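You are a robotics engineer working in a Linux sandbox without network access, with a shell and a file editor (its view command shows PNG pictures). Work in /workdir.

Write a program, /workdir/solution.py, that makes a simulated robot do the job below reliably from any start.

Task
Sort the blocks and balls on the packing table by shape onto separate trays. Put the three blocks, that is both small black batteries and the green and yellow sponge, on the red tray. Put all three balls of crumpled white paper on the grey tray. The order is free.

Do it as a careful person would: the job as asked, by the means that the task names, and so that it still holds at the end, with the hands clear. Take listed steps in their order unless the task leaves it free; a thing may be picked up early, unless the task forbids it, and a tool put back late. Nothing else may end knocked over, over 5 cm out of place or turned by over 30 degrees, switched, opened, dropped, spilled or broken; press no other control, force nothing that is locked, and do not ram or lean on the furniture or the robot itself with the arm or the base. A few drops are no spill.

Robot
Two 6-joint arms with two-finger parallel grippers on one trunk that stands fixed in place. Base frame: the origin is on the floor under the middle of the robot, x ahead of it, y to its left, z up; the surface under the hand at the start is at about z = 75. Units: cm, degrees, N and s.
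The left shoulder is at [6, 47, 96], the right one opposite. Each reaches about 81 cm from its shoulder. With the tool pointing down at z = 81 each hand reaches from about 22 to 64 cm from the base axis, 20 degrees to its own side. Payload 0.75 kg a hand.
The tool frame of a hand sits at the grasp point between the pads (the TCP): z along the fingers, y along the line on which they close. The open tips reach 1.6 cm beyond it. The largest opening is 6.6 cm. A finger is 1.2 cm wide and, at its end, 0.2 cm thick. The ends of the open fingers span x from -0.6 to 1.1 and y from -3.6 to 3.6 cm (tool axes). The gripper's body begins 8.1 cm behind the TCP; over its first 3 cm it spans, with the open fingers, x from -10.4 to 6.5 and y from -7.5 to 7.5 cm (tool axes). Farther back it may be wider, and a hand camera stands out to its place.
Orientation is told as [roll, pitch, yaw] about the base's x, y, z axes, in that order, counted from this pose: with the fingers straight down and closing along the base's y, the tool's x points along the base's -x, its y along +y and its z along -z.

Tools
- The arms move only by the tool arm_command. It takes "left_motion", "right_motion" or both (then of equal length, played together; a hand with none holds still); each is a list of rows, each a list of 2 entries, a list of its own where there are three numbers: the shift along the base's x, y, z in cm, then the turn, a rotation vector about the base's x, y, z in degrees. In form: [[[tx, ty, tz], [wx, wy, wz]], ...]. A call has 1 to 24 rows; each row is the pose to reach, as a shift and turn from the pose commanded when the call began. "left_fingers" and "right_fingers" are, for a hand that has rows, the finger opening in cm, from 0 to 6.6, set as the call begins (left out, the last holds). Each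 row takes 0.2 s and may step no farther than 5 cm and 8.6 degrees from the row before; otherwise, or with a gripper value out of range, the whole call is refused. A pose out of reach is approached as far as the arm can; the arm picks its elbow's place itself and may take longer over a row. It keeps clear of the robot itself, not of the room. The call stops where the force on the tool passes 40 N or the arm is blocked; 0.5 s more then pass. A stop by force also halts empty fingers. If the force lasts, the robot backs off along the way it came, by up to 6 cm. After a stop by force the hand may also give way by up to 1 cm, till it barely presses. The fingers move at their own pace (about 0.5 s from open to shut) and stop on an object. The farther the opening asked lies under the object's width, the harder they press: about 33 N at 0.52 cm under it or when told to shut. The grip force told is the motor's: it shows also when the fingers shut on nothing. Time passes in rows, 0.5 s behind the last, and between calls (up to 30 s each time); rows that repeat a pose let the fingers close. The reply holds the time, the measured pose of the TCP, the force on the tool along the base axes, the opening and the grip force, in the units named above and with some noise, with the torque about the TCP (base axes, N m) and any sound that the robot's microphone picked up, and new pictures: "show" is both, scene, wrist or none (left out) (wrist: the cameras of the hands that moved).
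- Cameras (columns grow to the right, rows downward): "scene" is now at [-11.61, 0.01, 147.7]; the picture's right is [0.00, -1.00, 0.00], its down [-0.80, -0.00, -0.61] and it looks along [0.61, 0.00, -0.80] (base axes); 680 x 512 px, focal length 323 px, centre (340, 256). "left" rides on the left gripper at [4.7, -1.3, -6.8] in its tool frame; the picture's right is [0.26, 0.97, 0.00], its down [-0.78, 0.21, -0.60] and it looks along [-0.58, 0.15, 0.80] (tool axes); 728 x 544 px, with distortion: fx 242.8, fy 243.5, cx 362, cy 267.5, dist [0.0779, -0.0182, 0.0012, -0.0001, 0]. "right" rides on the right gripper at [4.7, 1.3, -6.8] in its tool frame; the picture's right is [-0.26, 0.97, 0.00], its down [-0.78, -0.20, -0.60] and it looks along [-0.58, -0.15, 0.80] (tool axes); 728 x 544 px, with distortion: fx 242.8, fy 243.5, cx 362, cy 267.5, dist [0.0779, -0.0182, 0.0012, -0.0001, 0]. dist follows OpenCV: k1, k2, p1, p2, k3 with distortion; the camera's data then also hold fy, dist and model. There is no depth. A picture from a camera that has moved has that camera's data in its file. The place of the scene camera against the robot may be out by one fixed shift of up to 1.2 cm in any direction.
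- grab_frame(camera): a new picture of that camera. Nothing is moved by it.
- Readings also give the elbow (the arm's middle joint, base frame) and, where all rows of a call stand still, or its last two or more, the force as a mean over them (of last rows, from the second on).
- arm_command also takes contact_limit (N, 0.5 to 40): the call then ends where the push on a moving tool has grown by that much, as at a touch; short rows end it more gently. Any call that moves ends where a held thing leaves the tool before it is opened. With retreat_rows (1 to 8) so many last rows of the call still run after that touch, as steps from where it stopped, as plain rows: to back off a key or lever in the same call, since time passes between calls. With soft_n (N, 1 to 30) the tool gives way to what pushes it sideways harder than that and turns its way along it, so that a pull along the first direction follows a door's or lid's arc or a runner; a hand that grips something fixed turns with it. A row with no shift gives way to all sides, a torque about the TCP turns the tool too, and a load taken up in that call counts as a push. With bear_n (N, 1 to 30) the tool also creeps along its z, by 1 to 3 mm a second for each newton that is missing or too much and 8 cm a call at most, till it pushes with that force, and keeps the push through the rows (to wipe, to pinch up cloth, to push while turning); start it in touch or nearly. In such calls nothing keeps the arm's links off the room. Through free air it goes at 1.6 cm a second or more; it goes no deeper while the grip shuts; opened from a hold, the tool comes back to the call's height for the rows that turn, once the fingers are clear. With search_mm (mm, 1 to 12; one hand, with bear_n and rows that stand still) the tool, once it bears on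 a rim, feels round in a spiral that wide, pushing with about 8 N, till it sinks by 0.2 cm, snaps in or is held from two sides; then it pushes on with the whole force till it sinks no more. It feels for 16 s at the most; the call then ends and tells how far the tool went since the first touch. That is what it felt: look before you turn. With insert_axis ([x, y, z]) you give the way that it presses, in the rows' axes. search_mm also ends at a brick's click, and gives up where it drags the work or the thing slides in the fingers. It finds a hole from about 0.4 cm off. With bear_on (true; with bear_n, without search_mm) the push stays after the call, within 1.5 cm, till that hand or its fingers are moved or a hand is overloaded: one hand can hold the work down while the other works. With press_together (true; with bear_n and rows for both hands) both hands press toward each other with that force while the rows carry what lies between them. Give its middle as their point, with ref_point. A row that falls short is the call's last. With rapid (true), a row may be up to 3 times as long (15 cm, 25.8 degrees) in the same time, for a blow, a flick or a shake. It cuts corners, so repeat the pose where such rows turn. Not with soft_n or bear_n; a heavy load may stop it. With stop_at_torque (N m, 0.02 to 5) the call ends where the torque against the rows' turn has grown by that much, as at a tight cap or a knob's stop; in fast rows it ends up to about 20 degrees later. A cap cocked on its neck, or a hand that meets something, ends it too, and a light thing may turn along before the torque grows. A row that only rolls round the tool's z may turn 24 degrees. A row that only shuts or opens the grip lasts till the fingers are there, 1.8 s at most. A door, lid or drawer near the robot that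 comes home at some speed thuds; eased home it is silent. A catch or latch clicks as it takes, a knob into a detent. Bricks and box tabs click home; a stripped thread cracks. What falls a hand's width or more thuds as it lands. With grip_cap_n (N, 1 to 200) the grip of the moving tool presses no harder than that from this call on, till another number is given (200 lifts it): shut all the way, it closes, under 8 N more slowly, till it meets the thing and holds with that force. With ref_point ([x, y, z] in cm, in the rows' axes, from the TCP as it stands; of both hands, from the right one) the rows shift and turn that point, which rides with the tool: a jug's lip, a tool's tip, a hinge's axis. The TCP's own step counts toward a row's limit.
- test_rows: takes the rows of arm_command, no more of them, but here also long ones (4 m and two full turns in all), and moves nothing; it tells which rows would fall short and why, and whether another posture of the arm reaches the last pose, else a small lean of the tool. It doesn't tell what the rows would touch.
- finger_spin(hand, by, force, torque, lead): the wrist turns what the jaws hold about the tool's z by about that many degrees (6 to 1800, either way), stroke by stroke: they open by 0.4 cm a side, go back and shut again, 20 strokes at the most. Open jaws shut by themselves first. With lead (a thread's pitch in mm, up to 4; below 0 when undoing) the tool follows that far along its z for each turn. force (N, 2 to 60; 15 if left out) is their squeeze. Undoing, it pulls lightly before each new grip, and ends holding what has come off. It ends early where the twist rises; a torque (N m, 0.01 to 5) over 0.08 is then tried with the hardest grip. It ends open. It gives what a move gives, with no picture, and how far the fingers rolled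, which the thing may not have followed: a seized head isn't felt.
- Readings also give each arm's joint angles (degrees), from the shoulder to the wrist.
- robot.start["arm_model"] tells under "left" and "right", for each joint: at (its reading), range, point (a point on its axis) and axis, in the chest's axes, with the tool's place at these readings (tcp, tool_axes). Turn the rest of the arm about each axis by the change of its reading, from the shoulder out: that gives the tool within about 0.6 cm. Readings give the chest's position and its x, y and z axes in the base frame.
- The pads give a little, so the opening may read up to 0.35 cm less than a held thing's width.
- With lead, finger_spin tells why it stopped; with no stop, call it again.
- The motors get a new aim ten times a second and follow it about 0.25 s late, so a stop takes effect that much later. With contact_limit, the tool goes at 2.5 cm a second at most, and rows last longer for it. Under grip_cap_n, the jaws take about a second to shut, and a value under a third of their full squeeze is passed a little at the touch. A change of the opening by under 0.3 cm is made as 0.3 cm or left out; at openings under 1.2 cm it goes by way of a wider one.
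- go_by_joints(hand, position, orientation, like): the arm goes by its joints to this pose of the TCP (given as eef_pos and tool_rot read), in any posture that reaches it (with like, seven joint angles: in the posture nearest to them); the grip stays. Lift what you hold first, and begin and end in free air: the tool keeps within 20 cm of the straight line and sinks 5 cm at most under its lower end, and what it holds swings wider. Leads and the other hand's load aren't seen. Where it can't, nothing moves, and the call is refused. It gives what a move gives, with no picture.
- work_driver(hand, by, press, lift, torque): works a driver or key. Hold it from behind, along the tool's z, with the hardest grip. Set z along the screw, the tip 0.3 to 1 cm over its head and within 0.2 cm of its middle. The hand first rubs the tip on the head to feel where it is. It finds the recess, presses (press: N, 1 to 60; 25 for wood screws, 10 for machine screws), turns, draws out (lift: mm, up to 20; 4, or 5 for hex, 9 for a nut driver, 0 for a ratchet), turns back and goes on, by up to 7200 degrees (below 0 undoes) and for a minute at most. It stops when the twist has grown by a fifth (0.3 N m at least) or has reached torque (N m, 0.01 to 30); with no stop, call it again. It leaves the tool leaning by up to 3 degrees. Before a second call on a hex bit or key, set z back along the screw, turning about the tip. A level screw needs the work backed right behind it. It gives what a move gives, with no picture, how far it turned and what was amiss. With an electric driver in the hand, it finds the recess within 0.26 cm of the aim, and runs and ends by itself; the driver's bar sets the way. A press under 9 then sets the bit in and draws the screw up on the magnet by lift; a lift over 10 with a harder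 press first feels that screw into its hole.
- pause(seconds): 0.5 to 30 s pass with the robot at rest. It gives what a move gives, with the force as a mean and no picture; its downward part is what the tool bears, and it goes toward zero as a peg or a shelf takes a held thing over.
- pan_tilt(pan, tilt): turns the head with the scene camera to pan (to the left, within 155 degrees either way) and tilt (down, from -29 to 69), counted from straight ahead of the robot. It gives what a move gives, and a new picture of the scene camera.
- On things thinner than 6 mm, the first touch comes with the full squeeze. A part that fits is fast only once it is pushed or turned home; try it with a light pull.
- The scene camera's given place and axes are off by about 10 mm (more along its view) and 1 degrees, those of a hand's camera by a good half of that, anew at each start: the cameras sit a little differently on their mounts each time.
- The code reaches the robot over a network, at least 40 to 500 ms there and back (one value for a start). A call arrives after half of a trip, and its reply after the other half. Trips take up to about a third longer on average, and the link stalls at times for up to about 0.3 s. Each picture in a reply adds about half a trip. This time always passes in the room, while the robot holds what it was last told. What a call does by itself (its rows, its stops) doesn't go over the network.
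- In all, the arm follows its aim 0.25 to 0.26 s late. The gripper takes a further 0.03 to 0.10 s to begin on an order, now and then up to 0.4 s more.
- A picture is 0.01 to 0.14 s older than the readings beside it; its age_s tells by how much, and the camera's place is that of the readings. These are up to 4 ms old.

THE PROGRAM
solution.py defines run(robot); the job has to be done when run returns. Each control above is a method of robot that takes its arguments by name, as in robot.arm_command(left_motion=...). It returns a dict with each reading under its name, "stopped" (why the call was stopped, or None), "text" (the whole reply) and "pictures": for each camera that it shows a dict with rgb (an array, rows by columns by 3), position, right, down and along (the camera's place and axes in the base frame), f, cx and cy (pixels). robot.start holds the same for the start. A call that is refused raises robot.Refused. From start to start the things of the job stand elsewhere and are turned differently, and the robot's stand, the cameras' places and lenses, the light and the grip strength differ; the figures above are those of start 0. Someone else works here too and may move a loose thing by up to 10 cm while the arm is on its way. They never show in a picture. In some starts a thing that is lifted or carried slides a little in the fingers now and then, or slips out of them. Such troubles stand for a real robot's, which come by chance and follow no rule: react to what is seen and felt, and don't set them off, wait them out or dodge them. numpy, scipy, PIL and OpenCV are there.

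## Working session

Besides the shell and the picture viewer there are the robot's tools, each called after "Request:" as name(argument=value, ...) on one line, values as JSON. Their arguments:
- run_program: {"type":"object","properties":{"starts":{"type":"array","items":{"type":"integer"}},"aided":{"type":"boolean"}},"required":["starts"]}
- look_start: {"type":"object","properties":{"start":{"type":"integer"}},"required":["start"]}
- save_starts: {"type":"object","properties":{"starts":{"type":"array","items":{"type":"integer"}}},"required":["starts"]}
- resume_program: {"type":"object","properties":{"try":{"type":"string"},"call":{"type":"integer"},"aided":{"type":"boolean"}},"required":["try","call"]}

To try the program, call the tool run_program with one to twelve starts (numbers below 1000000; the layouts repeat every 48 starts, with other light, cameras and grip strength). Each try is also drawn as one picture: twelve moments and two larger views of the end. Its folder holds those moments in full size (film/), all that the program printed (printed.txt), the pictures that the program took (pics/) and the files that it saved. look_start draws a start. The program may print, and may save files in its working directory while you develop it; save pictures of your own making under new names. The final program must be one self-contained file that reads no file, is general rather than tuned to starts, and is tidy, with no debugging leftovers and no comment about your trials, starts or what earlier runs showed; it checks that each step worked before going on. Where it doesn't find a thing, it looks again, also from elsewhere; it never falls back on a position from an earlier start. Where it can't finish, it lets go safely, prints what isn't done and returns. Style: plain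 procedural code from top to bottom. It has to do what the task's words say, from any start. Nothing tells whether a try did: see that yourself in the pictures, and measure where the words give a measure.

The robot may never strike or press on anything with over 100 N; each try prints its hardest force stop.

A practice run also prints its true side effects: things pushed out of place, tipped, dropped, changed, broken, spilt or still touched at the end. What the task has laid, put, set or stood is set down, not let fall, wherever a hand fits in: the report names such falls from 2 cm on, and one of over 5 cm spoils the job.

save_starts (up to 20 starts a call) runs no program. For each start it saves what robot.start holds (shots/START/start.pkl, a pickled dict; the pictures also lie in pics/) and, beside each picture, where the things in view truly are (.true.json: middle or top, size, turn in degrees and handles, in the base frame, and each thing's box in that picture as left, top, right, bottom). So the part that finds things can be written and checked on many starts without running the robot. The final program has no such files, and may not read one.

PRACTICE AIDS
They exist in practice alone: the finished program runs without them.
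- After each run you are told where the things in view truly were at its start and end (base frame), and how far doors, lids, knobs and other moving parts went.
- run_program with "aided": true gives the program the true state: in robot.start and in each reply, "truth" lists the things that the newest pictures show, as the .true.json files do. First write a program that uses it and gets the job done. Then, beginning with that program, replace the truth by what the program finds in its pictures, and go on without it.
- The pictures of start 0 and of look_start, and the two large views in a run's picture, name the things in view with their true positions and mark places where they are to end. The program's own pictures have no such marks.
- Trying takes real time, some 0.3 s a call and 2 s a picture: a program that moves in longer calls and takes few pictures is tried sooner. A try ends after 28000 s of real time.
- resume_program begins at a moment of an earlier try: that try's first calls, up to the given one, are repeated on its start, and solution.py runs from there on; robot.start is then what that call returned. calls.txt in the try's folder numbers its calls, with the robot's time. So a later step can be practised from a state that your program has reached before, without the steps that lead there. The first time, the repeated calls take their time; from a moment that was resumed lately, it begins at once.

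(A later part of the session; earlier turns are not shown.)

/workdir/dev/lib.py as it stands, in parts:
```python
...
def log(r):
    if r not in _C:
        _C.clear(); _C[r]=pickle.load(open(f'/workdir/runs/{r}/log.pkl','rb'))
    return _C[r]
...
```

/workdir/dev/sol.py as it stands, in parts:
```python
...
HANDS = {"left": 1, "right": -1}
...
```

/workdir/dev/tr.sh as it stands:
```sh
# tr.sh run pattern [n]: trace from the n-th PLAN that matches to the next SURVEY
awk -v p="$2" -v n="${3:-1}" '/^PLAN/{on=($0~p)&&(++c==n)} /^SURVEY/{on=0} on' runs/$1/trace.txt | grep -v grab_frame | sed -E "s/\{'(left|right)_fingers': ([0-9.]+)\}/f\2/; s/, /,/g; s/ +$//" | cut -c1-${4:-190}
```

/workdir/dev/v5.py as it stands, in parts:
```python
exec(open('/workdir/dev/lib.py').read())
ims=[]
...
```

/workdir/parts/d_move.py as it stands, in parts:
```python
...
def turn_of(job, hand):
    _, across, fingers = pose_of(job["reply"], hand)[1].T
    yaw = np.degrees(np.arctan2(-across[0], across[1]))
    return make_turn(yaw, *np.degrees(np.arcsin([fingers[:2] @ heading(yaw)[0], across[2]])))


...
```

Request:
run_program(starts=[2,3,4,5,10,12], aided=true)

```text
start 2: the program ran to its end; ended at 110 s after 63 calls; force stops 0; side effects: none; picture: runs/017_start2/film.png
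truly, at the start (base frame, cm): printer battery middle [25.5, -15.3, 76.5], turned -175.0 degrees; red tray top [60.0, -5.0, 75.3], turned -90.0 degrees; printer battery middle [32.6, 9.0, 76.5], turned -63.0 degrees; sponge middle [26.5, -31.1, 76.6]; crumpled wrapper middle [30.5, 19.3, 77.0], turned -99.0 degrees; grey tray top [58.0, 16.5, 75.4], turned -90.0 degrees; paper ball middle [25.2, -2.9, 77.2], turned -121.0 degrees; paper ball middle [37.0, 29.1, 77.2], turned -17.0 degrees; green pass sticker middle [50.0, 30.1, 75.1], turned -90.0 degrees; green pass sticker middle [55.0, 30.5, 75.1], turned -80.0 degrees; sticker sheet middle [55.0, 30.5, 75.0], turned -86.0 degrees; parcel scale tare button middle [48.8, 44.0, 76.9], slid to -0.0 (shut 0.0, open 0.2); grey tray middle [58.0, 16.5, 76.5], turned -90.0 degrees; green pass sticker middle [60.0, 30.8, 75.1], turned -70.0 degrees; mailer box left flap middle [60.7, -20.4, 80.8], turned to 180.1 degrees (shut 0.0, open 180.0); red tray middle [60.0, -5.0, 77.5], turned -90.0 degrees
truly, at the end (base frame, cm): printer battery middle [25.5, -15.3, 76.5], turned -175.0 degrees; red tray top [60.0, -5.0, 75.3], turned -90.0 degrees; printer battery middle [32.6, 9.0, 76.5], turned -63.0 degrees; sponge middle [50.2, -9.0, 77.0]; crumpled wrapper middle [30.5, 19.3, 77.0], turned -99.0 degrees; grey tray top [58.0, 16.5, 75.4], turned -90.0 degrees; paper ball middle [25.2, -2.9, 77.2], turned -121.0 degrees; paper ball middle [37.0, 29.1, 77.2], turned -17.0 degrees; mailer box right flap middle [61.7, -47.4, 82.6], turned to 152.0 degrees (shut 0.0, open 180.0); parcel scale middle [59.5, 51.5, 75.9], turned -90.0 degrees; green pass sticker middle [50.0, 30.1, 75.1], turned -90.0 degrees; long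 wrapped lamp middle [61.8, -41.2, 77.4], turned -88.0 degrees; long wrapped lamp middle [61.1, -36.5, 77.4], turned -88.0 degrees; green pass sticker middle [55.0, 30.5, 75.1], turned -80.0 degrees; sticker sheet middle [55.0, 30.5, 75.0], turned -86.0 degrees; short wrapped lamp middle [59.3, -32.3, 77.4], turned -88.0 degrees
truly, parts that move: parcel scale tare button slides from 0 (shut) to 2 (open) mm: -0 at the start, -0 to -0 on the way, -0 at the end; mailer box left flap turns from 0 (shut) to 180 (open) degrees: 180.1 at the start, 180.1 to 180.1 on the way, 180.1 at the end; mailer box right flap turns from 0 (shut) to 180 (open) degrees: 152 at the start, 152 to 152 on the way, 152 at the end
Not done: the red tray lacks 2 of its 3 things; the grey tray lacks 3 of its 3 things

start 3: the program ran to its end; ended at 97 s after 68 calls; force stops 0; side effects: none; picture: runs/017_start3/film.png
truly, at the start (base frame, cm): printer battery middle [25.4, -25.4, 76.5], turned 7.0 degrees; red tray top [60.0, -15.0, 75.3], turned -90.0 degrees; printer battery middle [38.3, 5.1, 76.5], turned -167.0 degrees; sponge middle [41.8, -42.6, 76.6]; crumpled wrapper middle [25.1, 18.8, 77.0], turned 17.0 degrees; grey tray top [58.0, 6.5, 75.4], turned -90.0 degrees; paper ball middle [26.6, -12.8, 77.2], turned 51.0 degrees; paper ball middle [34.5, 28.4, 77.2], turned -41.0 degrees; green pass sticker middle [50.0, 20.1, 75.1], turned -90.0 degrees; green pass sticker middle [55.0, 20.5, 75.1], turned -80.0 degrees; sticker sheet middle [55.0, 20.5, 75.0], turned -86.0 degrees; grey tray middle [58.0, 6.5, 76.5], turned -90.0 degrees; green pass sticker middle [60.0, 20.8, 75.1], turned -70.0 degrees; red tray middle [60.0, -15.0, 77.5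], turned -90.0 degrees; mailer box left flap middle [60.7, -30.4, 80.8], turned to 180.1 degrees (shut 0.0, open 180.0)
truly, at the end (base frame, cm): printer battery middle [25.4, -25.4, 76.5], turned 7.0 degrees; red tray top [60.0, -15.0, 75.3], turned -90.0 degrees; printer battery middle [38.3, 5.1, 76.5], turned -167.0 degrees; sponge middle [52.5, -17.3, 77.0]; crumpled wrapper middle [25.1, 18.8, 77.0], turned 17.0 degrees; grey tray top [58.0, 6.5, 75.4], turned -90.0 degrees; paper ball middle [26.6, -12.8, 77.2], turned 51.0 degrees; paper ball middle [34.5, 28.4, 77.2], turned -41.0 degrees; mailer box right flap middle [61.7, -57.4, 82.6], turned to 152.0 degrees (shut 0.0, open 180.0); short wrapped lamp middle [59.3, -42.3, 77.4], turned -88.0 degrees; long wrapped lamp middle [61.1, -46.5, 77.4], turned -88.0 degrees; parcel scale middle [59.5, 41.5, 75.9], turned -90.0 degrees; long wrapped lamp middle [61.8, -51.2, 77.4], turned -88.0 degrees; mailer box middle [60.9, -44.2, 78.0], turned -88.0 degrees; long wrapped lamp middle [60.6, -37.3, 77.4], turned -89.0 degrees; mailer box left flap middle [60.7, -30.4, 80.8], turned to 180.1 degrees (shut 0.0, open 180.0)
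truly, parts that move: mailer box left flap turns from 0 (shut) to 180 (open) degrees: 180.1 at the start, 180.1 to 180.1 on the way, 180.1 at the end; mailer box right flap turns from 0 (shut) to 180 (open) degrees: 152 at the start, 152 to 152 on the way, 152 at the end
Not done: the red tray lacks 2 of its 3 things; the grey tray lacks 3 of its 3 things

start 4: the program ran to its end; ended at 111 s after 72 calls; force stops 0; side effects: sponge tipped; picture: runs/017_start4/film.png
truly, at the start (base frame, cm): printer battery middle [33.8, -16.2, 76.5], turned 10.0 degrees; red tray top [65.0, 0.0, 75.3], turned -90.0 degrees; printer battery middle [40.9, 8.3, 76.5], turned -11.0 degrees; sponge middle [39.7, -31.2, 76.6]; crumpled wrapper middle [46.5, 24.8, 77.0], turned -94.0 degrees; grey tray top [63.0, 21.5, 75.4], turned -90.0 degrees; paper ball middle [28.8, 3.3, 77.2], turned -174.0 degrees; paper ball middle [43.5, 46.2, 77.2], turned -78.0 degrees; mailer box left flap middle [65.7, -15.4, 80.8], turned to 180.1 degrees (shut 0.0, open 180.0); green pass sticker middle [55.0, 35.1, 75.1], turned -90.0 degrees; red tray middle [65.0, 0.0, 77.5], turned -90.0 degrees; grey tray middle [63.0, 21.5, 76.5], turned -90.0 degrees; green pass sticker middle [60.0, 35.5, 75.1], turned -80.0 degrees; sticker sheet middle [60.0, 35.5, 75.0], turned -86.0 degrees; long wrapped lamp middle [65.6, -22.3, 77.4], turned -89.0 degrees; short wrapped lamp middle [64.3, -27.3, 77.4], turned -88.0 degrees
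truly, at the end (base frame, cm): printer battery middle [33.8, -16.2, 76.5], turned 10.0 degrees; red tray top [65.0, 0.0, 75.3], turned -90.0 degrees; printer battery middle [40.9, 8.3, 76.5], turned -11.0 degrees; sponge middle [36.0, -34.7, 78.3]; crumpled wrapper middle [46.5, 24.8, 77.0], turned -94.0 degrees; grey tray top [63.0, 21.5, 75.4], turned -90.0 degrees; paper ball middle [28.8, 3.3, 77.2], turned -174.0 degrees; paper ball middle [43.5, 46.2, 77.2], turned -78.0 degrees; mailer box right flap middle [66.7, -42.4, 82.6], turned to 152.0 degrees (shut 0.0, open 180.0); green pass sticker middle [55.0, 35.1, 75.1], turned -90.0 degrees; parcel scale middle [64.5, 56.5, 75.9], turned -90.0 degrees; long wrapped lamp middle [66.8, -36.2, 77.4], turned -88.0 degrees; green pass sticker middle [60.0, 35.5, 75.1], turned -80.0 degrees; sticker sheet middle [60.0, 35.5, 75.0], turned -86.0 degrees; long wrapped lamp middle [66.1, -31.5, 77.4], turned -88.0 degrees; short wrapped lamp middle [64.3, -27.3, 77.4], turned -88.0 degrees
truly, parts that move: mailer box left flap turns from 0 (shut) to 180 (open) degrees: 180.1 at the start, 180.1 to 180.1 on the way, 180.1 at the end; mailer box right flap turns from 0 (shut) to 180 (open) degrees: 152 at the start, 152 to 152 on the way, 152 at the end; parcel scale tare button slides from 0 (shut) to 2 (open) mm: -0 at the start, -0 to -0 on the way, -0 at the end
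Not done: the red tray lacks 3 of its 3 things; the grey tray lacks 3 of its 3 things

start 5: the program ran to its end; ended at 94 s after 69 calls; force stops 0; side effects: none; picture: runs/017_start5/film.png
truly, at the start (base frame, cm): printer battery middle [28.1, -17.7, 76.5], turned 13.0 degrees; red tray top [64.3, -6.7, 75.3], turned -93.0 degrees; printer battery middle [27.6, 5.6, 76.5], turned -34.0 degrees; sponge middle [35.9, -31.1, 76.6]; crumpled wrapper middle [23.9, 20.0, 77.0], turned -66.0 degrees; grey tray top [58.0, 16.5, 75.4], turned -90.0 degrees; paper ball middle [38.4, -4.0, 77.2], turned -89.0 degrees; paper ball middle [40.3, 25.8, 77.2], turned 162.0 degrees; mailer box left flap middle [60.7, -20.4, 80.8], turned to 180.1 degrees (shut 0.0, open 180.0); green pass sticker middle [50.0, 30.1, 75.1], turned -90.0 degrees; grey tray middle [58.0, 16.5, 76.5], turned -90.0 degrees; green pass sticker middle [55.0, 30.5, 75.1], turned -80.0 degrees; sticker sheet middle [55.0, 30.5, 75.0], turned -86.0 degrees; red tray middle [64.3, -6.7, 77.5], turned -93.0 degrees; long wrapped lamp middle [60.6, -27.3, 77.4], turned -89.0 degrees; short wrapped lamp middle [59.3, -32.3, 77.4], turned -88.0 degrees
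truly, at the end (base frame, cm): printer battery middle [28.1, -17.7, 76.5], turned 13.0 degrees; red tray top [64.3, -6.7, 75.3], turned -93.0 degrees; printer battery middle [27.6, 5.6, 76.5], turned -34.0 degrees; sponge middle [54.7, -8.3, 77.0]; crumpled wrapper middle [23.9, 20.0, 77.0], turned -66.0 degrees; grey tray top [58.0, 16.5, 75.4], turned -90.0 degrees; paper ball middle [38.4, -4.0, 77.2], turned -89.0 degrees; paper ball middle [40.3, 25.8, 77.2], turned 162.0 degrees; mailer box right flap middle [61.7, -47.4, 82.6], turned to 152.0 degrees (shut 0.0, open 180.0); parcel scale middle [59.5, 51.5, 75.9], turned -90.0 degrees; green pass sticker middle [50.0, 30.1, 75.1], turned -90.0 degrees; long wrapped lamp middle [61.8, -41.2, 77.4], turned -88.0 degrees; long wrapped lamp middle [61.1, -36.5, 77.4], turned -88.0 degrees; green pass sticker middle [55.0, 30.5, 75.1], turned -80.0 degrees; sticker sheet middle [55.0, 30.5, 75.0], turned -86.0 degrees; blue bin middle [64.9, -68.2, 81.5], turned -96.0 degrees
truly, parts that move: mailer box left flap turns from 0 (shut) to 180 (open) degrees: 180.1 at the start, 180.1 to 180.1 on the way, 180.1 at the end; mailer box right flap turns from 0 (shut) to 180 (open) degrees: 152 at the start, 152 to 152 on the way, 152 at the end
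Not done: the red tray lacks 2 of its 3 things; the grey tray lacks 3 of its 3 things

start 10: the program ran to its end; ended at 228 s after 171 calls; force stops 0; side effects: sponge tipped; sponge on the floor; sponge was dropped, not set down; picture: runs/017_start10/film.png
truly, at the start (base frame, cm): printer battery middle [29.2, -15.0, 76.5], turned -150.0 degrees; red tray top [65.0, 0.0, 75.3], turned -90.0 degrees; printer battery middle [42.7, 11.4, 76.5], turned -46.0 degrees; sponge middle [47.7, -18.9, 76.6]; crumpled wrapper middle [35.3, 26.8, 77.0], turned -103.0 degrees; grey tray top [63.0, 21.5, 75.4], turned -90.0 degrees; paper ball middle [33.2, 12.6, 77.2], turned -146.0 degrees; paper ball middle [29.4, 38.4, 77.2], turned -32.0 degrees; green pass sticker middle [55.0, 35.1, 75.1], turned -90.0 degrees; green pass sticker middle [60.0, 35.5, 75.1], turned -80.0 degrees; sticker sheet middle [60.0, 35.5, 75.0], turned -86.0 degrees; grey tray middle [63.0, 21.5, 76.5], turned -90.0 degrees; parcel scale tare button middle [53.7, 49.1, 76.9], slid to -0.0 (shut 0.0, open 0.2); green pass sticker middle [65.0, 35.8, 75.1], turned -70.0 degrees; mailer box left flap middle [65.7, -15.4, 80.8], turned to 180.1 degrees (shut 0.0, open 180.0); red tray middle [65.0, 0.0, 77.5], turned -90.0 degrees
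truly, at the end (base frame, cm): printer battery middle [29.2, -15.0, 76.5], turned -150.0 degrees; red tray top [65.2, 0.5, 75.3], turned -91.0 degrees; printer battery middle [42.7, 11.4, 76.5], turned -46.0 degrees; sponge middle [48.3, -30.2, 3.3]; crumpled wrapper middle [35.3, 26.8, 77.0], turned -103.0 degrees; grey tray top [63.1, 21.7, 75.4], turned -91.0 degrees; paper ball middle [33.2, 12.6, 77.2], turned -146.0 degrees; paper ball middle [29.4, 38.4, 77.2], turned -32.0 degrees; mailer box right flap middle [66.7, -42.4, 82.6], turned to 152.0 degrees (shut 0.0, open 180.0); green pass sticker middle [55.0, 35.2, 75.1], turned -90.0 degrees; long wrapped lamp middle [66.8, -36.1, 77.4], turned -88.0 degrees; long wrapped lamp middle [66.1, -31.5, 77.4], turned -88.0 degrees; short wrapped lamp middle [64.3, -27.3, 77.4], turned -88.0 degrees; parcel scale middle [64.5, 56.5, 75.9], turned -90.0 degrees; green pass sticker middle [60.0, 35.5, 75.1], turned -80.0 degrees; mailer box middle [66.0, -29.2, 78.0], turned -88.0 degrees
truly, parts that move: parcel scale tare button slides from 0 (shut) to 2 (open) mm: -0 at the start, -0 to -0 on the way, -0 at the end; mailer box left flap turns from 0 (shut) to 180 (open) degrees: 180.1 at the start, 180.1 to 180.1 on the way, 180.1 at the end; mailer box right flap turns from 0 (shut) to 180 (open) degrees: 152 at the start, 152 to 152 on the way, 152 at the end
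Not done: the red tray lacks 3 of its 3 things; the grey tray lacks 3 of its 3 things

start 12: the program ran to its end; ended at 91 s after 62 calls; force stops 0; side effects: none; picture: runs/017_start12/film.png
truly, at the start (base frame, cm): printer battery middle [24.3, -12.1, 76.5], turned 49.0 degrees; red tray top [55.0, -5.0, 75.3], turned -90.0 degrees; printer battery middle [27.3, 12.4, 76.5], turned 71.0 degrees; sponge middle [27.5, -28.2, 76.6]; crumpled wrapper middle [33.9, 25.1, 76.8], turned 67.0 degrees; grey tray top [53.0, 16.5, 75.4], turned -90.0 degrees; paper ball middle [29.7, 3.0, 77.2], turned 8.0 degrees; paper ball middle [28.1, 33.5, 77.2], turned -40.0 degrees; red tray middle [55.0, -5.0, 77.5], turned -90.0 degrees; mailer box left flap middle [55.7, -20.4, 80.8], turned to 180.1 degrees (shut 0.0, open 180.0); grey tray middle [53.0, 16.5, 76.5], turned -90.0 degrees; long wrapped lamp middle [55.6, -27.3, 77.4], turned -89.0 degrees; green pass sticker middle [45.0, 30.1, 75.1], turned -90.0 degrees; short wrapped lamp middle [54.3, -32.3, 77.4], turned -88.0 degrees; green pass sticker middle [50.0, 30.5, 75.1], turned -80.0 degrees; sticker sheet middle [50.0, 30.5, 75.0], turned -86.0 degrees
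truly, at the end (base frame, cm): printer battery middle [24.3, -12.1, 76.5], turned 49.0 degrees; red tray top [55.0, -5.0, 75.3], turned -90.0 degrees; printer battery middle [27.3, 12.4, 76.5], turned 71.0 degrees; sponge middle [44.7, -7.2, 77.0]; crumpled wrapper middle [33.9, 25.1, 76.8], turned 67.0 degrees; grey tray top [53.0, 16.5, 75.4], turned -90.0 degrees; paper ball middle [29.7, 3.0, 77.2], turned 8.0 degrees; paper ball middle [28.1, 33.5, 77.2], turned -40.0 degrees; mailer box right flap middle [56.7, -47.4, 82.6], turned to 152.0 degrees (shut 0.0, open 180.0); parcel scale middle [54.5, 51.5, 75.9], turned -90.0 degrees; long wrapped lamp middle [56.8, -41.2, 77.4], turned -88.0 degrees; green pass sticker middle [45.0, 30.1, 75.1], turned -90.0 degrees; long wrapped lamp middle [56.1, -36.5, 77.4], turned -88.0 degrees; blue bin middle [59.9, -68.2, 81.5], turned -96.0 degrees; green pass sticker middle [50.0, 30.5, 75.1], turned -80.0 degrees; sticker sheet middle [50.0, 30.5, 75.0], turned -86.0 degrees
truly, parts that move: mailer box left flap turns from 0 (shut) to 180 (open) degrees: 180.1 at the start, 180.1 to 180.1 on the way, 180.1 at the end; parcel scale tare button slides from 0 (shut) to 2 (open) mm: -0 at the start, -0 to -0 on the way, -0 at the end; mailer box right flap turns from 0 (shut) to 180 (open) degrees: 152 at the start, 152 to 152 on the way, 152 at the end
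Not done: the red tray lacks 2 of its 3 things; the grey tray lacks 3 of its 3 things
```

```bash
cd /workdir && for s in 2 3 5 12; do echo == $s; grep -E "^(PLAN|SLIDE|TAKE)|grip_cap" runs/017_start$s/trace.txt | sed 's/, /,/g'| cut -c1-150; done; sh dev/tr.sh 017_start4 sponge 1 150 | tail -n +8; echo == 10; grep -E "^(PLAN|SLIDE|TAKE|SINK|CARRY|SET)|grip_cap" runs/017_start10/trace.txt | sed 's/, /,/g'| cut -c1-150
```

```text
== 2
PLAN sponge[26.46,-31.29]y-79 s4.0 v0.99 c71/5 right via=None cost 1.2 grip [101.0,10.0,0.0] put [50.8,-8.5] [17.0,10.0,0.0]
SLIDE 1 [7.11,-0.42,-1.9,0.0] [26.3,3.6] ([26.5,-31.1,76.6],-82,78.2)
SLIDE 1 [6.4,-0.5,-0.36,0.0] [29.7,4.6] ([26.5,-31.1,76.6],-82,78.2)
SLIDE 1 [6.21,0.04,0.24,0.0] [30.7,4.6] ([26.5,-31.1,76.6],-82,78.2)
SLIDE 1 [5.03,0.14,0.3,0.0] [35.7,5.6] ([26.5,-31.1,76.6],-82,78.2)
SLIDE 1 [4.2,0.07,2.1,0.0] [38.9,5.8] ([26.2,-30.7,76.6],-79,78.2)
SLIDE 1 [3.4,0.17,-0.14,0.0] [41.2,5.8] ([26.2,-30.5,76.6],-80,78.2)
SLIDE 1 [2.03,0.12,-1.54,0.0] [44.4,7.1] ([26.1,-29.8,76.6],-82,78.2)
SLIDE 1 [0.91,0.17,-3.99,0.12] [46.4,7.4] ([26.2,-29.1,76.6],-86,78.2)
SLIDE 1 [0.22,0.11,3.87,0.0] [46.5,7.4] ([26.0,-28.9,76.6],-82,78.2)
  #46 r 6 [0.0,0.0,0.0] {'grip_cap_n': 8,'right_fingers': 0.0} -> [26.13,-28.75,77.52] [89.0,6.0,0.0] F [-3.0,-3.0,4.0] w 4.82 5.4  
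TAKE ([26.13,-28.75,77.52],[89.0,6.0,0.0])
== 3
PLAN sponge[41.35,-41.46]y-18 s4.0 v1.00 c71/5 right via=None cost 0.5 grip [-18.0,0.0,0.0] put [52.3,-17.4] [29.0,0.0,0.0]
SLIDE 1 [7.15,-0.31,-0.5,0.0] [23.9,3.2] ([41.8,-42.6,76.6],-18,78.2)
SLIDE 1 [6.45,0.08,-0.13,0.0] [27.1,3.4] ([41.8,-42.6,76.6],-18,78.2)
SLIDE 1 [5.28,0.15,0.53,0.0] [32.8,3.8] ([41.8,-42.6,76.6],-18,78.2)
SLIDE 1 [4.1,-0.01,0.47,0.0] [37.6,3.8] ([41.9,-42.6,76.6],-17,78.2)
SLIDE 1 [3.74,-0.06,6.03,-0.12] [38.9,3.8] ([42.9,-42.5,76.6],-10,78.2)
SLIDE 1 [6.25,0.02,1.27,-0.12] [28.2,3.4] ([42.9,-42.5,76.6],-10,78.2)
SLIDE 1 [5.61,-0.03,-0.22,-0.12] [31.2,3.6] ([42.9,-42.5,76.6],-10,78.2)
SLIDE 1 [4.16,0.05,-0.2,-0.12] [37.6,3.8] ([42.9,-42.5,76.6],-10,78.2)
SLIDE 1 [2.9,-0.05,1.16,-0.12] [41.8,4.1] ([43.1,-42.4,76.6],-8,78.2)
SLIDE 1 [1.02,-0.03,-2.03,-0.12] [45.7,4.5] ([43.3,-42.6,76.6],-11,78.2)
SLIDE 1 [0.09,-0.03,0.11,-0.12] [46.3,4.6] ([43.3,-42.6,76.6],-11,78.2)
  #49 r 6 [0.0,0.0,0.0] {'grip_cap_n': 8,'right_fingers': 0.0} -> [43.27,-42.69,77.51] [-13.0,-0.0,-0.0] F [-12.0,0.0,4.0] w 4.92 4.7  
TAKE ([43.27,-42.69,77.51],[-13.0,-0.0,-0.0])
== 5
PLAN sponge[34.68,-29.4]y-22 s4.0 v0.99 c63/6 right via=None cost 1.3 grip [-22.0,14.0,0.0] put [54.5,-8.8] [41.0,18.0,0.0]
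SLIDE -1 [6.26,0.01,0.67,0.0] [20.2,2.3] ([35.9,-31.1,76.6],-22,78.2)
SLIDE -1 [5.25,-0.3,0.9,0.0] [24.0,2.4] ([35.7,-31.2,76.6],-22,78.2)
SLIDE -1 [5.58,-0.19,-0.15,0.0] [22.6,2.3] ([35.6,-31.2,76.6],-22,78.2)
SLIDE -1 [6.04,-0.06,-1.05,0.0] [20.7,2.3] ([35.6,-31.2,76.6],-22,78.2)
SLIDE -1 [5.72,0.23,0.24,0.0] [23.1,2.6] ([35.4,-30.9,76.6],-24,78.2)
SLIDE -1 [5.82,0.01,-0.66,0.0] [22.6,2.5] ([35.3,-30.9,76.6],-24,78.2)
SLIDE -1 [5.33,0.05,0.0,0.0] [24.9,2.6] ([35.2,-30.8,76.6],-24,78.2)
SLIDE -1 [4.57,-0.16,-2.1,0.0] [28.1,2.6] ([35.0,-30.5,76.6],-26,78.2)
SLIDE -1 [3.87,-0.11,-0.28,0.0] [32.8,3.0] ([34.8,-30.1,76.6],-26,78.2)
SLIDE -1 [2.9,-0.01,-2.77,0.0] [38.2,3.5] ([34.7,-29.9,76.6],-28,78.2)
SLIDE -1 [1.05,-0.14,0.59,0.0] [43.8,4.7] ([34.5,-29.7,76.6],-28,78.2)
SLIDE -1 [0.28,0.12,-3.7,0.12] [44.8,4.8] ([34.4,-29.5,76.6],-30,78.2)
  #52 r 6 [0.0,0.0,0.0] {'grip_cap_n': 8,'right_fingers': 0.0} -> [34.12,-29.8,77.58] [-29.0,14.0,-0.0] F [6.0,3.0,-2.0] w 4.85 4.5  
TAKE ([34.12,-29.8,77.58],[-29.0,14.0,-0.0])
== 12
PLAN sponge[26.47,-28.27]y52 s4.0 v0.99 c67/6 right via=None cost 0.0 grip [52.0,-2.0,0.0] put [44.9,-7.7] [45.0,0.0,0.0]
SLIDE -1 [6.45,-0.08,3.3,0.0] [17.1,2.5] ([27.5,-28.2,76.6],52,78.2)
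SLIDE -1 [6.41,-0.06,-0.6,0.0] [17.1,2.5] ([27.5,-28.2,76.6],52,78.2)
SLIDE -1 [4.94,0.28,-4.14,0.12] [22.6,2.4] ([27.1,-28.4,76.6],49,78.2)
SLIDE -1 [5.75,0.01,0.54,0.12] [19.9,2.3] ([27.0,-28.4,76.6],48,78.2)
SLIDE -1 [5.11,-0.02,-0.65,0.12] [23.9,2.6] ([27.0,-28.4,76.6],48,78.2)
SLIDE -1 [4.07,-0.09,0.91,0.12] [29.0,2.8] ([27.0,-28.4,76.6],49,78.2)
SLIDE -1 [3.32,-0.08,-2.13,0.12] [33.0,3.1] ([26.7,-28.5,76.6],46,78.2)
SLIDE -1 [1.71,-0.0,0.62,0.12] [41.6,3.7] ([26.6,-28.8,76.6],50,78.2)
SLIDE -1 [0.16,-0.01,-0.72,0.12] [44.6,4.5] ([26.5,-28.8,76.6],50,78.2)
  #44 r 6 [0.0,0.0,0.0] {'grip_cap_n': 8,'right_fingers': 0.0} -> [26.64,-29.27,77.66] [50.0,0.0,0.0] F [3.0,5.0,-2.0] w 4.84 5.0  
TAKE ([26.64,-29.27,77.66],[50.0,0.0,0.0])
FIT_MOUNT [0.19,0.28,0.41,-0.03,0.62,-0.63]
SIGHT sponge[39.14,-30.64]y-51 s4.0 v0.99 c57/7
HOME_IN ([39.14,-30.64],[-51.0,26.0,0.0])
  #24 r 6 [5.5,-6.7,0.0]  -> [42.87,-36.26,80.91] [-51.0,26.0,-1.0] F [-12.0,-6.0,5.0] w 6.61 0.0
  #25 r 3 [0.5,0.4,-1.0]  -> [43.46,-36.04,79.87] [-51.0,26.0,-1.0] F [-11.0,-6.0,5.0] w 6.61 0.1
  #26 r 3 [-0.1,0.2,-1.0]  -> [43.83,-35.66,79.14] [-51.0,26.0,1.0] F [-1.0,0.0,6.0] w 6.61 0.1
  #27 r 3 [-0.4,-0.2,-1.0]  -> [43.59,-35.68,78.23] [-51.0,26.0,1.0] F [3.0,2.0,5.0] w 6.61 0.1
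  #28 r 2 [-0.2,-0.2,-0.8]  -> [43.39,-35.93,77.49] [-51.0,26.0,0.0] F [5.0,3.0,6.0] w 6.61 0.1
SINK 0.05
SLIDE -1 [5.54,0.75,-9.16,0.0] [20.7,2.9] ([39.6,-31.5,77.1],-54,79.3)
  #30 r 4 [-0.3,-0.9,-0.1]  -> [42.53,-36.89,77.07] [-59.0,26.0,-1.0] F [-12.0,-6.0,5.0] w 6.61 0.3
SLIDE -1 [0.88,-0.51,44.44,0.0] [31.0,11.0] ([39.1,-31.9,77.9],-54,80.9)
  #32 r 15 [-0.7,0.7,0.4]  -> [41.86,-35.99,76.88] [-16.0,25.0,0.0] F [7.0,7.0,-3.0] w 6.61 0.1
SLIDE -1 [4.11,-5.77,49.06,-0.12] [10.2,2.5] ([36.2,-30.9,76.6],-58,78.2)
  #34 r 17 [-1.4,6.0,0.6]  -> [40.82,-31.79,77.07] [21.0,26.0,0.0] F [12.0,7.0,-8.0] w 6.61 0.1
SLIDE -1 [5.77,-4.62,27.8,-0.12] [10.8,1.7] ([33.6,-30.2,76.6],-44,78.2)
  #36 r 10 [-3.2,3.4,0.4]  -> [40.67,-31.69,77.03] [22.0,26.0,0.0] F [12.0,5.0,-10.0] w 6.61 0.1
SLIDE -1 [5.76,-4.51,27.01,-0.12] [11.2,1.7] ([33.5,-30.3,76.6],-44,78.2)
  #38 r 10 [-3.1,3.3,0.4]  -> [40.63,-31.55,77.07] [23.0,26.0,0.0] F [12.0,5.0,-8.0] w 6.61 0.1
SLIDE -1 [5.89,-4.61,27.7,-0.12] [10.6,1.7] ([33.4,-30.3,76.6],-42,78.2)
  #40 r 10 [-3.4,3.2,0.4]  -> [37.22,-28.48,77.46] [51.0,26.0,0.0] F [9.0,3.0,-9.0] w 6.61 0.0
SLIDE -1 [5.74,-3.33,23.11,-0.12] [16.3,2.3] ([31.2,-30.5,76.6],-20,78.2)
  #42 r 8 [-3.1,1.4,-0.0]  -> [33.97,-26.98,77.57] [74.0,27.0,1.0] F [5.0,4.0,-7.0] w 6.61 0.0
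SLIDE -1 [5.81,-2.55,22.39,-0.12] [18.6,3.2] ([30.1,-31.0,76.6],2,78.2)
  #44 r 8 [-2.6,0.1,-0.1]  -> [31.32,-26.99,77.75] [96.0,26.0,0.0] F [-5.0,-3.0,-2.0] w 6.61 0.0
SLIDE -1 [5.72,-2.34,21.86,-0.12] [19.8,4.6] ([29.4,-31.9,76.6],24,78.2)
  #46 r 8 [-2.3,-0.7,-0.3]  -> [29.17,-27.58,77.82] [118.0,27.0,-1.0] F [-10.0,-5.0,4.0] w 6.61 0.0
SLIDE -1 [6.0,-1.94,16.43,-0.12] [19.2,10.1] ([29.2,-32.7,76.6],39,78.2)
TAKE None
  #48 r 6 [0.0,0.0,10.2]  -> [28.94,-27.67,87.09] [119.0,27.0,1.0] F [-2.0,-0.0,-10.0] w 6.61 0.0
  #49 r 18 [4.1,-24.3,15.9] f6.6 -> [32.2,-45.62,99.43] [31.0,7.0,1.0] F [-7.0,1.0,-8.0] w 6.61 0.1
  #50 r 5 [0.8,-6.4,3.6] f6.6 -> [32.55,-48.26,101.11] [19.0,6.0,2.0] F [-11.0,3.0,-8.0] w 6.61 0.1
== 10
PLAN sponge[47.66,-19.05]y55 s4.0 v0.99 c78/5 right via=None cost 6.9 grip [55.0,24.0,0.0] put [56.4,-2.0] [30.0,32.0,0.0]
SINK 0.04
SLIDE -1 [6.05,-0.55,3.3,0.0] [20.5,2.7] ([47.7,-18.9,76.6],58,78.2)
SLIDE -1 [6.08,-0.3,0.08,0.0] [20.3,2.6] ([47.7,-18.9,76.6],58,78.2)
SLIDE -1 [6.06,-0.31,0.24,0.0] [20.4,2.6] ([47.7,-18.9,76.6],58,78.2)
SLIDE -1 [6.17,-0.04,-0.59,0.0] [20.1,2.6] ([47.7,-18.9,76.6],58,78.2)
SLIDE -1 [5.52,-0.2,2.85,-0.12] [23.2,2.8] ([47.7,-18.9,76.6],58,78.2)
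SLIDE -1 [5.56,0.0,1.33,-0.12] [22.9,2.7] ([47.7,-18.9,76.6],58,78.2)
SLIDE -1 [5.17,-0.22,2.72,-0.24] [24.9,2.9] ([47.6,-18.9,76.6],58,78.2)
SLIDE -1 [5.52,0.13,-2.16,-0.24] [23.2,2.8] ([47.5,-19.0,76.6],58,78.2)
SLIDE -1 [5.42,-0.1,0.89,-0.24] [23.4,2.8] ([47.2,-19.1,76.6],58,78.2)
SLIDE -1 [5.21,-0.03,-2.08,-0.24] [24.7,2.9] ([46.4,-19.5,76.6],56,78.2)
SLIDE -1 [4.97,0.33,-7.19,-0.12] [26.0,3.1] ([45.4,-20.2,76.6],50,78.2)
SLIDE -1 [5.45,0.13,-2.6,-0.12] [23.5,2.7] ([45.3,-20.3,76.6],50,78.2)
SLIDE -1 [4.88,-0.23,2.32,-0.12] [26.6,2.9] ([45.3,-20.3,76.6],50,78.2)
SLIDE -1 [3.64,-0.11,-1.19,-0.12] [33.7,3.5] ([45.0,-20.4,76.6],48,78.2)
SLIDE -1 [2.98,0.02,-10.87,0.0] [37.4,3.9] ([43.3,-20.9,76.6],40,78.2)
SLIDE -1 [2.75,0.07,-13.3,0.12] [38.7,4.5] ([41.5,-21.7,76.6],26,78.2)
SLIDE -1 [1.13,-1.72,49.83,0.0] [33.7,9.1] ([39.9,-22.1,76.6],11,78.2)
SLIDE -1 [3.5,0.24,-19.25,0.12] [33.6,4.9] ([38.9,-25.0,76.8],60,78.6)
SLIDE -1 [3.68,0.21,-6.89,0.24] [32.4,3.1] ([37.6,-25.7,76.6],51,78.2)
SLIDE -1 [3.48,0.36,-9.34,0.36] [34.1,3.2] ([36.1,-26.7,76.6],42,78.2)
SLIDE -1 [3.28,0.5,-10.01,0.48] [35.6,3.6] ([34.5,-27.9,76.6],31,78.2)
SLIDE -1 [2.97,0.67,-8.38,0.6] [37.5,4.5] ([33.5,-28.2,76.6],26,78.2)
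SLIDE -1 [3.18,0.66,-7.43,0.6] [36.4,4.3] ([33.1,-28.4,76.6],24,78.2)
SLIDE -1 [2.95,0.66,-10.0,0.72] [37.9,3.8] ([31.3,-29.6,76.6],16,78.2)
TAKE None
PLAN sponge[29.14,-30.15]y6 s4.0 v1.00 c76/5 right via=right cost 0.2 grip [6.0,0.0,0.0] put [29.5,1.5] [120.0,0.0,0.0]
SINK 0.39
SLIDE -1 [7.19,-0.3,0.16,0.0] [15.6,2.6] ([29.7,-29.8,76.6],6,78.2)
SLIDE -1 [6.81,-0.09,-0.29,0.0] [17.7,2.8] ([29.7,-29.8,76.6],6,78.2)
SLIDE -1 [5.86,-0.11,0.67,0.0] [22.0,2.8] ([29.7,-29.8,76.6],6,78.2)
SLIDE -1 [4.8,-0.46,4.57,-0.12] [26.6,3.0] ([29.3,-30.1,76.6],9,78.2)
SLIDE -1 [4.75,-0.42,4.71,-0.12] [26.8,3.0] ([29.3,-30.1,76.6],9,78.2)
SLIDE -1 [5.37,-0.14,1.2,-0.12] [24.1,3.0] ([29.3,-30.1,76.6],10,78.2)
SLIDE -1 [4.94,-0.05,0.88,-0.12] [26.5,3.2] ([29.1,-30.1,76.6],9,78.2)
SLIDE -1 [4.68,0.15,-4.55,0.0] [28.0,3.2] ([28.2,-29.8,76.6],4,78.2)
SLIDE -1 [4.64,0.16,-5.13,0.0] [28.1,3.2] ([28.2,-29.8,76.6],4,78.2)
SLIDE -1 [5.94,0.18,-0.61,0.0] [22.5,3.0] ([28.2,-29.8,76.6],4,78.2)
SLIDE -1 [6.0,0.16,-0.56,0.0] [22.2,3.0] ([28.2,-29.8,76.6],4,78.2)
SLIDE -1 [6.11,0.08,-0.18,0.0] [21.6,2.9] ([28.2,-29.8,76.6],4,78.2)
SLIDE -1 [5.3,0.09,0.68,0.0] [25.0,3.1] ([28.2,-29.8,76.6],4,78.2)
SLIDE -1 [5.23,0.03,0.78,0.0] [25.2,3.1] ([28.2,-29.8,76.6],4,78.2)
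SLIDE -1 [3.89,-0.24,0.74,0.0] [30.9,3.3] ([28.2,-29.8,76.6],4,78.2)
SLIDE -1 [3.82,-0.23,0.74,0.0] [31.2,3.3] ([28.2,-29.8,76.6],4,78.2)
SLIDE -1 [3.13,-0.12,-0.88,0.0] [33.3,3.5] ([27.8,-29.6,76.6],3,78.2)
SLIDE -1 [3.14,-0.11,-1.61,0.0] [33.0,3.4] ([27.8,-29.5,76.6],3,78.2)
SLIDE -1 [2.87,-0.09,-1.8,0.0] [25.4,3.8] ([25.9,-29.4,76.7],0,78.3)
SLIDE -1 [2.85,-0.08,-1.62,0.0] [25.4,3.8] ([25.9,-29.4,76.7],0,78.3)
SLIDE -1 [2.52,-0.21,3.84,-0.12] [19.3,4.1] ([24.3,-29.4,76.6],5,78.3)
SLIDE -1 [2.35,-0.29,6.59,-0.24] [19.2,4.2] ([24.0,-29.5,76.6],9,78.2)
SLIDE -1 [-1.05,-0.32,-25.84,-0.12] [22.5,10.3] ([22.5,-29.4,76.2],4,80.4)
  #144 r 6 [0.0,0.0,0.0] {'grip_cap_n': 8,'right_fingers': 0.0} -> [22.17,-30.4,77.49] [9.0,2.0,-1.0] F [4.0,3.0,-0.0] w 4.79 5.7  
TAKE ([22.17,-30.4,77.49],[9.0,2.0,-1.0])
CARRY False
CARRY True
SINK 0.08
SET_DOWN False
```

```bash
cd /workdir && sh dev/tr.sh 017_start10 sponge 2 220 | sed -n '/^TAKE/,$p'; python3 - <<'E'
exec(open('/workdir/dev/lib.py').read())
L=log('017_start10')
for i in range(145,156):
    d=L[i][2]; print(i,d.get('stopped'),d.get('right_joint angles'),d['text'][:200].replace('\n',' | '))
E
```

```text
TAKE ([22.17,-30.4,77.49],[9.0,2.0,-1.0])
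  #147 r 16 [7.4,32.0,0.0]  -> [24.09,-22.5,86.31] [36.0,3.0,-3.0] F [-6.0,-12.0,-0.0] w 4.45 6.5
  #148 r 13 [5.4,24.0,-1.0]  -> [25.18,-17.97,85.98] [52.0,3.0,-3.0] F [-6.0,-12.0,-0.0] w 4.45 6.6
  #149 r 20 [4.3,19.5,-0.7]  -> [25.43,-16.35,85.91] [58.0,3.0,-4.0] F [-6.0,-13.0,-0.0] w 4.45 6.8
  #150 r 19 [4.1,17.8,-0.6]  -> [25.37,-16.18,85.88] [58.0,2.0,-4.0] F [-6.0,-13.0,-1.0] w 4.45 6.7
  #151 r 19 [4.1,17.7,-0.6]  -> [25.26,-15.97,85.85] [58.0,2.0,-4.0] F [-6.0,-12.0,-0.0] w 4.45 6.9
CARRY False
  #152 r 8 [-3.1,-14.4,0.2]  -> [22.14,-30.0,85.92] [10.0,2.0,-3.0] F [8.0,10.0,-3.0] w 4.45 6.9
  #153 r 1 [0.0,-0.4,-0.6]  -> [22.17,-30.45,85.3] [8.0,3.0,-2.0] F [7.0,10.0,-2.0] w 4.45 6.6
CARRY True
  #154 r 3 [0.0,0.1,-1.0]  -> [22.18,-30.46,85.26] [8.0,3.0,-2.0] F [5.0,8.0,-1.0] w 4.45 6.7
  #155 r 3 [-0.0,0.1,-1.0]  -> [22.3,-30.28,84.64] [8.0,3.0,-1.0] F [-1.0,0.0,7.0] w 4.45 6.4
  #156 r 3 [-0.1,-0.1,-1.0]  -> [22.16,-30.38,83.66] [9.0,2.0,-2.0] F [1.0,1.0,8.0] w 4.45 7.2
  #157 r 3 [0.0,-0.0,-1.0]  -> [22.15,-30.37,83.18] [9.0,2.0,-2.0] F [2.0,3.0,8.0] w 4.45 6.6
  #158 r 3 [0.0,-0.0,-1.0]  -> [22.15,-30.39,82.21] [9.0,2.0,-2.0] F [2.0,2.0,9.0] w 4.45 7.0
  #159 r 3 [0.0,-0.0,-1.0]  -> [22.15,-30.39,81.2] [9.0,2.0,-2.0] F [-0.0,3.0,8.0] w 4.45 6.7
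  #160 r 3 [0.0,-0.0,-1.0]  -> [22.21,-30.38,80.12] [9.0,2.0,-2.0] F [2.0,4.0,8.0] w 4.45 6.5
  #161 r 3 [-0.0,-0.0,-1.0]  -> [22.1,-30.42,79.08] [9.0,2.0,-2.0] F [2.0,3.0,7.0] w 4.45 7.3
  #162 r 3 [0.1,0.0,-1.0]  -> [22.16,-30.38,78.07] [9.0,2.0,-1.0] F [1.0,2.0,7.0] w 4.45 6.7
  #163 r 2 [0.0,-0.0,-0.6]  -> [22.21,-30.38,77.57] [9.0,2.0,-1.0] F [1.0,4.0,8.0] w 4.45 6.6
SINK 0.08
  #164 r 3 [0.0,0.0,0.0] f6.6 -> [22.27,-30.44,77.47] [9.0,2.0,-1.0] F [4.0,1.0,6.0] w 6.56 0.0  ['heard: thud']
  #165 r 9 [0.0,0.0,8.5]  -> [22.24,-30.46,77.46] [9.0,2.0,-1.0] F [2.0,2.0,5.0] w 6.56 0.0
  #166 r 9 [0.0,0.0,8.5]  -> [21.82,-30.98,85.06] [9.0,1.0,-3.0] F [1.0,-2.0,-11.0] w 6.56 0.0
SET_DOWN False
  #167 r 2 [0.0,0.0,2.9]  -> [21.82,-30.85,88.02] [9.0,2.0,-3.0] F [0.0,-1.0,-11.0] w 6.56 0.1
  #168 r 8 [11.2,-21.2,15.0] f6.6 -> [23.1,-33.38,89.87] [8.0,2.0,-3.0] F [-1.0,2.0,-11.0] w 6.56 0.0
  #169 r 7 [9.9,-18.6,13.1] f6.6 -> [27.0,-40.16,94.73] [5.0,2.0,-4.0] F [0.0,1.0,-10.0] w 6.56 0.1
  #170 r 4 [6.0,-11.8,8.3] f6.6 -> [29.32,-44.39,98.05] [3.0,2.0,-4.0] F [-3.0,0.0,-9.0] w 6.56 0.0
145 None [48.1, 2.5, 0.0, 146.3, 175.3, -31.1, -136.8] clock: 190.5 | left_eef_pos: [32.76, 51.99, 104.14] | left_tool_rot: [-0.5, -1.2, 0.2] | left_wrist_force: [-0.2, 0.1, 0.5] | left_wrist_torque: [-0.01, -0.03, 0.0] | left_width: 6.6 | left_grasp_force: 0.0 | left_
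146 None [48.6, -9.1, 0.0, 142.6, 175.5, -46.1, -137.3] clock: 192.7 | left_eef_pos: [32.76, 51.99, 104.14] | left_tool_rot: [-0.5, -1.2, 0.2] | left_wrist_force: [-0.1, 0.7, 0.1] | left_wrist_torque: [0.0, 0.01, 0.02] | left_width: 6.6 | left_grasp_force: 0.0 | left_jo
147 None [55.8, 1.9, 0.0, 128.7, 175.3, -47.4, -157.3] clock: 194.5 | left_eef_pos: [32.76, 51.99, 104.14] | left_tool_rot: [-0.5, -1.2, 0.2] | left_wrist_force: [1.4, -0.6, -0.5] | left_wrist_torque: [-0.01, -0.03, 0.03] | left_width: 6.6 | left_grasp_force: 0.0 | lef
148 None [58.6, 9.2, 0.0, 119.6, 175.3, -49.3, -170.7] clock: 196.0 | left_eef_pos: [32.76, 51.99, 104.14] | left_tool_rot: [-0.5, -1.2, 0.2] | left_wrist_force: [0.5, -0.1, 1.0] | left_wrist_torque: [0.03, 0.01, -0.03] | left_width: 6.6 | left_grasp_force: 0.0 | left_
149 None [59.6, 11.4, 0.0, 116.4, 175.2, -50.0, -175.1] clock: 197.2 | left_eef_pos: [32.76, 51.99, 104.14] | left_tool_rot: [-0.5, -1.2, 0.2] | left_wrist_force: [0.1, -0.2, 0.6] | left_wrist_torque: [0.0, -0.01, 0.02] | left_width: 6.6 | left_grasp_force: 0.2 | left_j
150 None [59.8, 11.6, 0.0, 116.2, 175.2, -50.0, -175.1] clock: 198.2 | left_eef_pos: [32.76, 51.99, 104.14] | left_tool_rot: [-0.5, -1.2, 0.2] | left_wrist_force: [1.2, 0.3, -0.1] | left_wrist_torque: [0.0, 0.01, 0.0] | left_width: 6.6 | left_grasp_force: 0.0 | left_joi
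151 None [60.2, 11.9, 0.0, 115.9, 175.2, -50.2, -175.1] clock: 199.2 | left_eef_pos: [32.76, 51.99, 104.14] | left_tool_rot: [-0.5, -1.2, 0.2] | left_wrist_force: [0.9, 0.6, 0.6] | left_wrist_torque: [0.02, 0.03, 0.02] | left_width: 6.6 | left_grasp_force: 0.0 | left_jo
152 None [49.4, -7.7, 0.0, 141.2, 175.3, -47.3, -137.1] clock: 201.6 | left_eef_pos: [32.76, 51.99, 104.14] | left_tool_rot: [-0.5, -1.2, 0.2] | left_wrist_force: [-0.3, 0.9, -0.4] | left_wrist_torque: [0.01, -0.01, 0.01] | left_width: 6.6 | left_grasp_force: 0.0 | left
153 None [48.5, -8.0, 0.0, 143.2, 175.3, -44.2, -136.4] clock: 202.6 | left_eef_pos: [32.76, 51.99, 104.14] | left_tool_rot: [-0.5, -1.2, 0.2] | left_wrist_force: [-0.3, 0.1, -0.2] | left_wrist_torque: [-0.01, -0.04, 0.02] | left_width: 6.6 | left_grasp_force: 0.1 | lef
154 None [48.4, -8.0, 0.0, 143.3, 175.4, -44.0, -136.4] clock: 203.9 | left_eef_pos: [32.76, 51.99, 104.14] | left_tool_rot: [-0.5, -1.2, 0.2] | left_wrist_force: [0.4, 0.8, 0.2] | left_wrist_torque: [-0.02, -0.03, 0.01] | left_width: 6.6 | left_grasp_force: 0.0 | left_
155 None [48.4, -6.8, 0.0, 143.8, 175.3, -41.8, -136.5] clock: 205.3 | left_eef_pos: [32.76, 51.99, 104.14] | left_tool_rot: [-0.5, -1.2, 0.2] | left_wrist_force: [-0.7, 0.5, 0.2] | left_wrist_torque: [-0.05, 0.0, 0.03] | left_width: 6.6 | left_grasp_force: 0.1 | left_j
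```

```bash
cd /workdir && python3 - <<'E'
exec(open('/workdir/dev/lib.py').read())
import os
for r in sorted(os.listdir('runs')):
    if not os.path.exists(f'runs/{r}/log.pkl') or r<'014': continue
    L=log(r); prev={h:0 for h in HANDS}
    for i,(n,k,d) in enumerate(L):
        for h in HANDS:
            j=d.get(h+'_joint angles')
            if j is None: continue
            if abs(j[4]-prev[h])>60: print(r,i,h,j,d[h+'_eef_pos'],turn_of({'reply':d},h).round())
            prev[h]=j[4]
print(L[0][2]['arm_model']['right'])
E
```

```text
017_start10 64 right [27.5, 27.5, 0.0, 116.2, 47.2, 26.2, -89.6] [40.9, -21.57, 77.67] [76. 26. -0.]
017_start10 79 right [37.2, -7.2, 0.0, 141.4, 154.4, -24.1, -136.3] [33.28, -30.7, 87.56] [15. 26. -1.]
{'at': [53.05, 22.25, 0.0, 70.13, 0.0, 88.38, 52.98], 'range': [[-175.0, 175.0], [-104.0, 70.0], [0.0, 0.0], [2.0, 178.0], [-175.0, 175.0], [-105.0, 126.0], [-175.0, 175.0]], 'point': [[6.0, -47.0, -4.8], [6.0, -47.0, 0.0], [6.0, -47.0, 0.0], [16.14, -33.52, 25.51], [28.16, -17.55, 24.68], [34.16, -9.56, 24.26], [34.08, -9.68, 13.79]], 'axis': [[0.0, 0.0, 1.0], [-0.7991, 0.6012, 0.0], [0.0, 0.0, 0.0], [-0.7991, 0.6012, 0.0], [0.6007, 0.7984, -0.0416], [-0.7991, 0.6012, 0.0], [-0.008, -0.0106, -0.9999]], 'slides': [False, False, False, False, False, False, False], 'tcp': [34.01, -9.78, 4.29], 'tool_axes': [[-1.0, -0.0003, 0.0072], [-0.0004, 0.9999, -0.0106], [-0.0072, -0.0106, -0.9999]]}
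```

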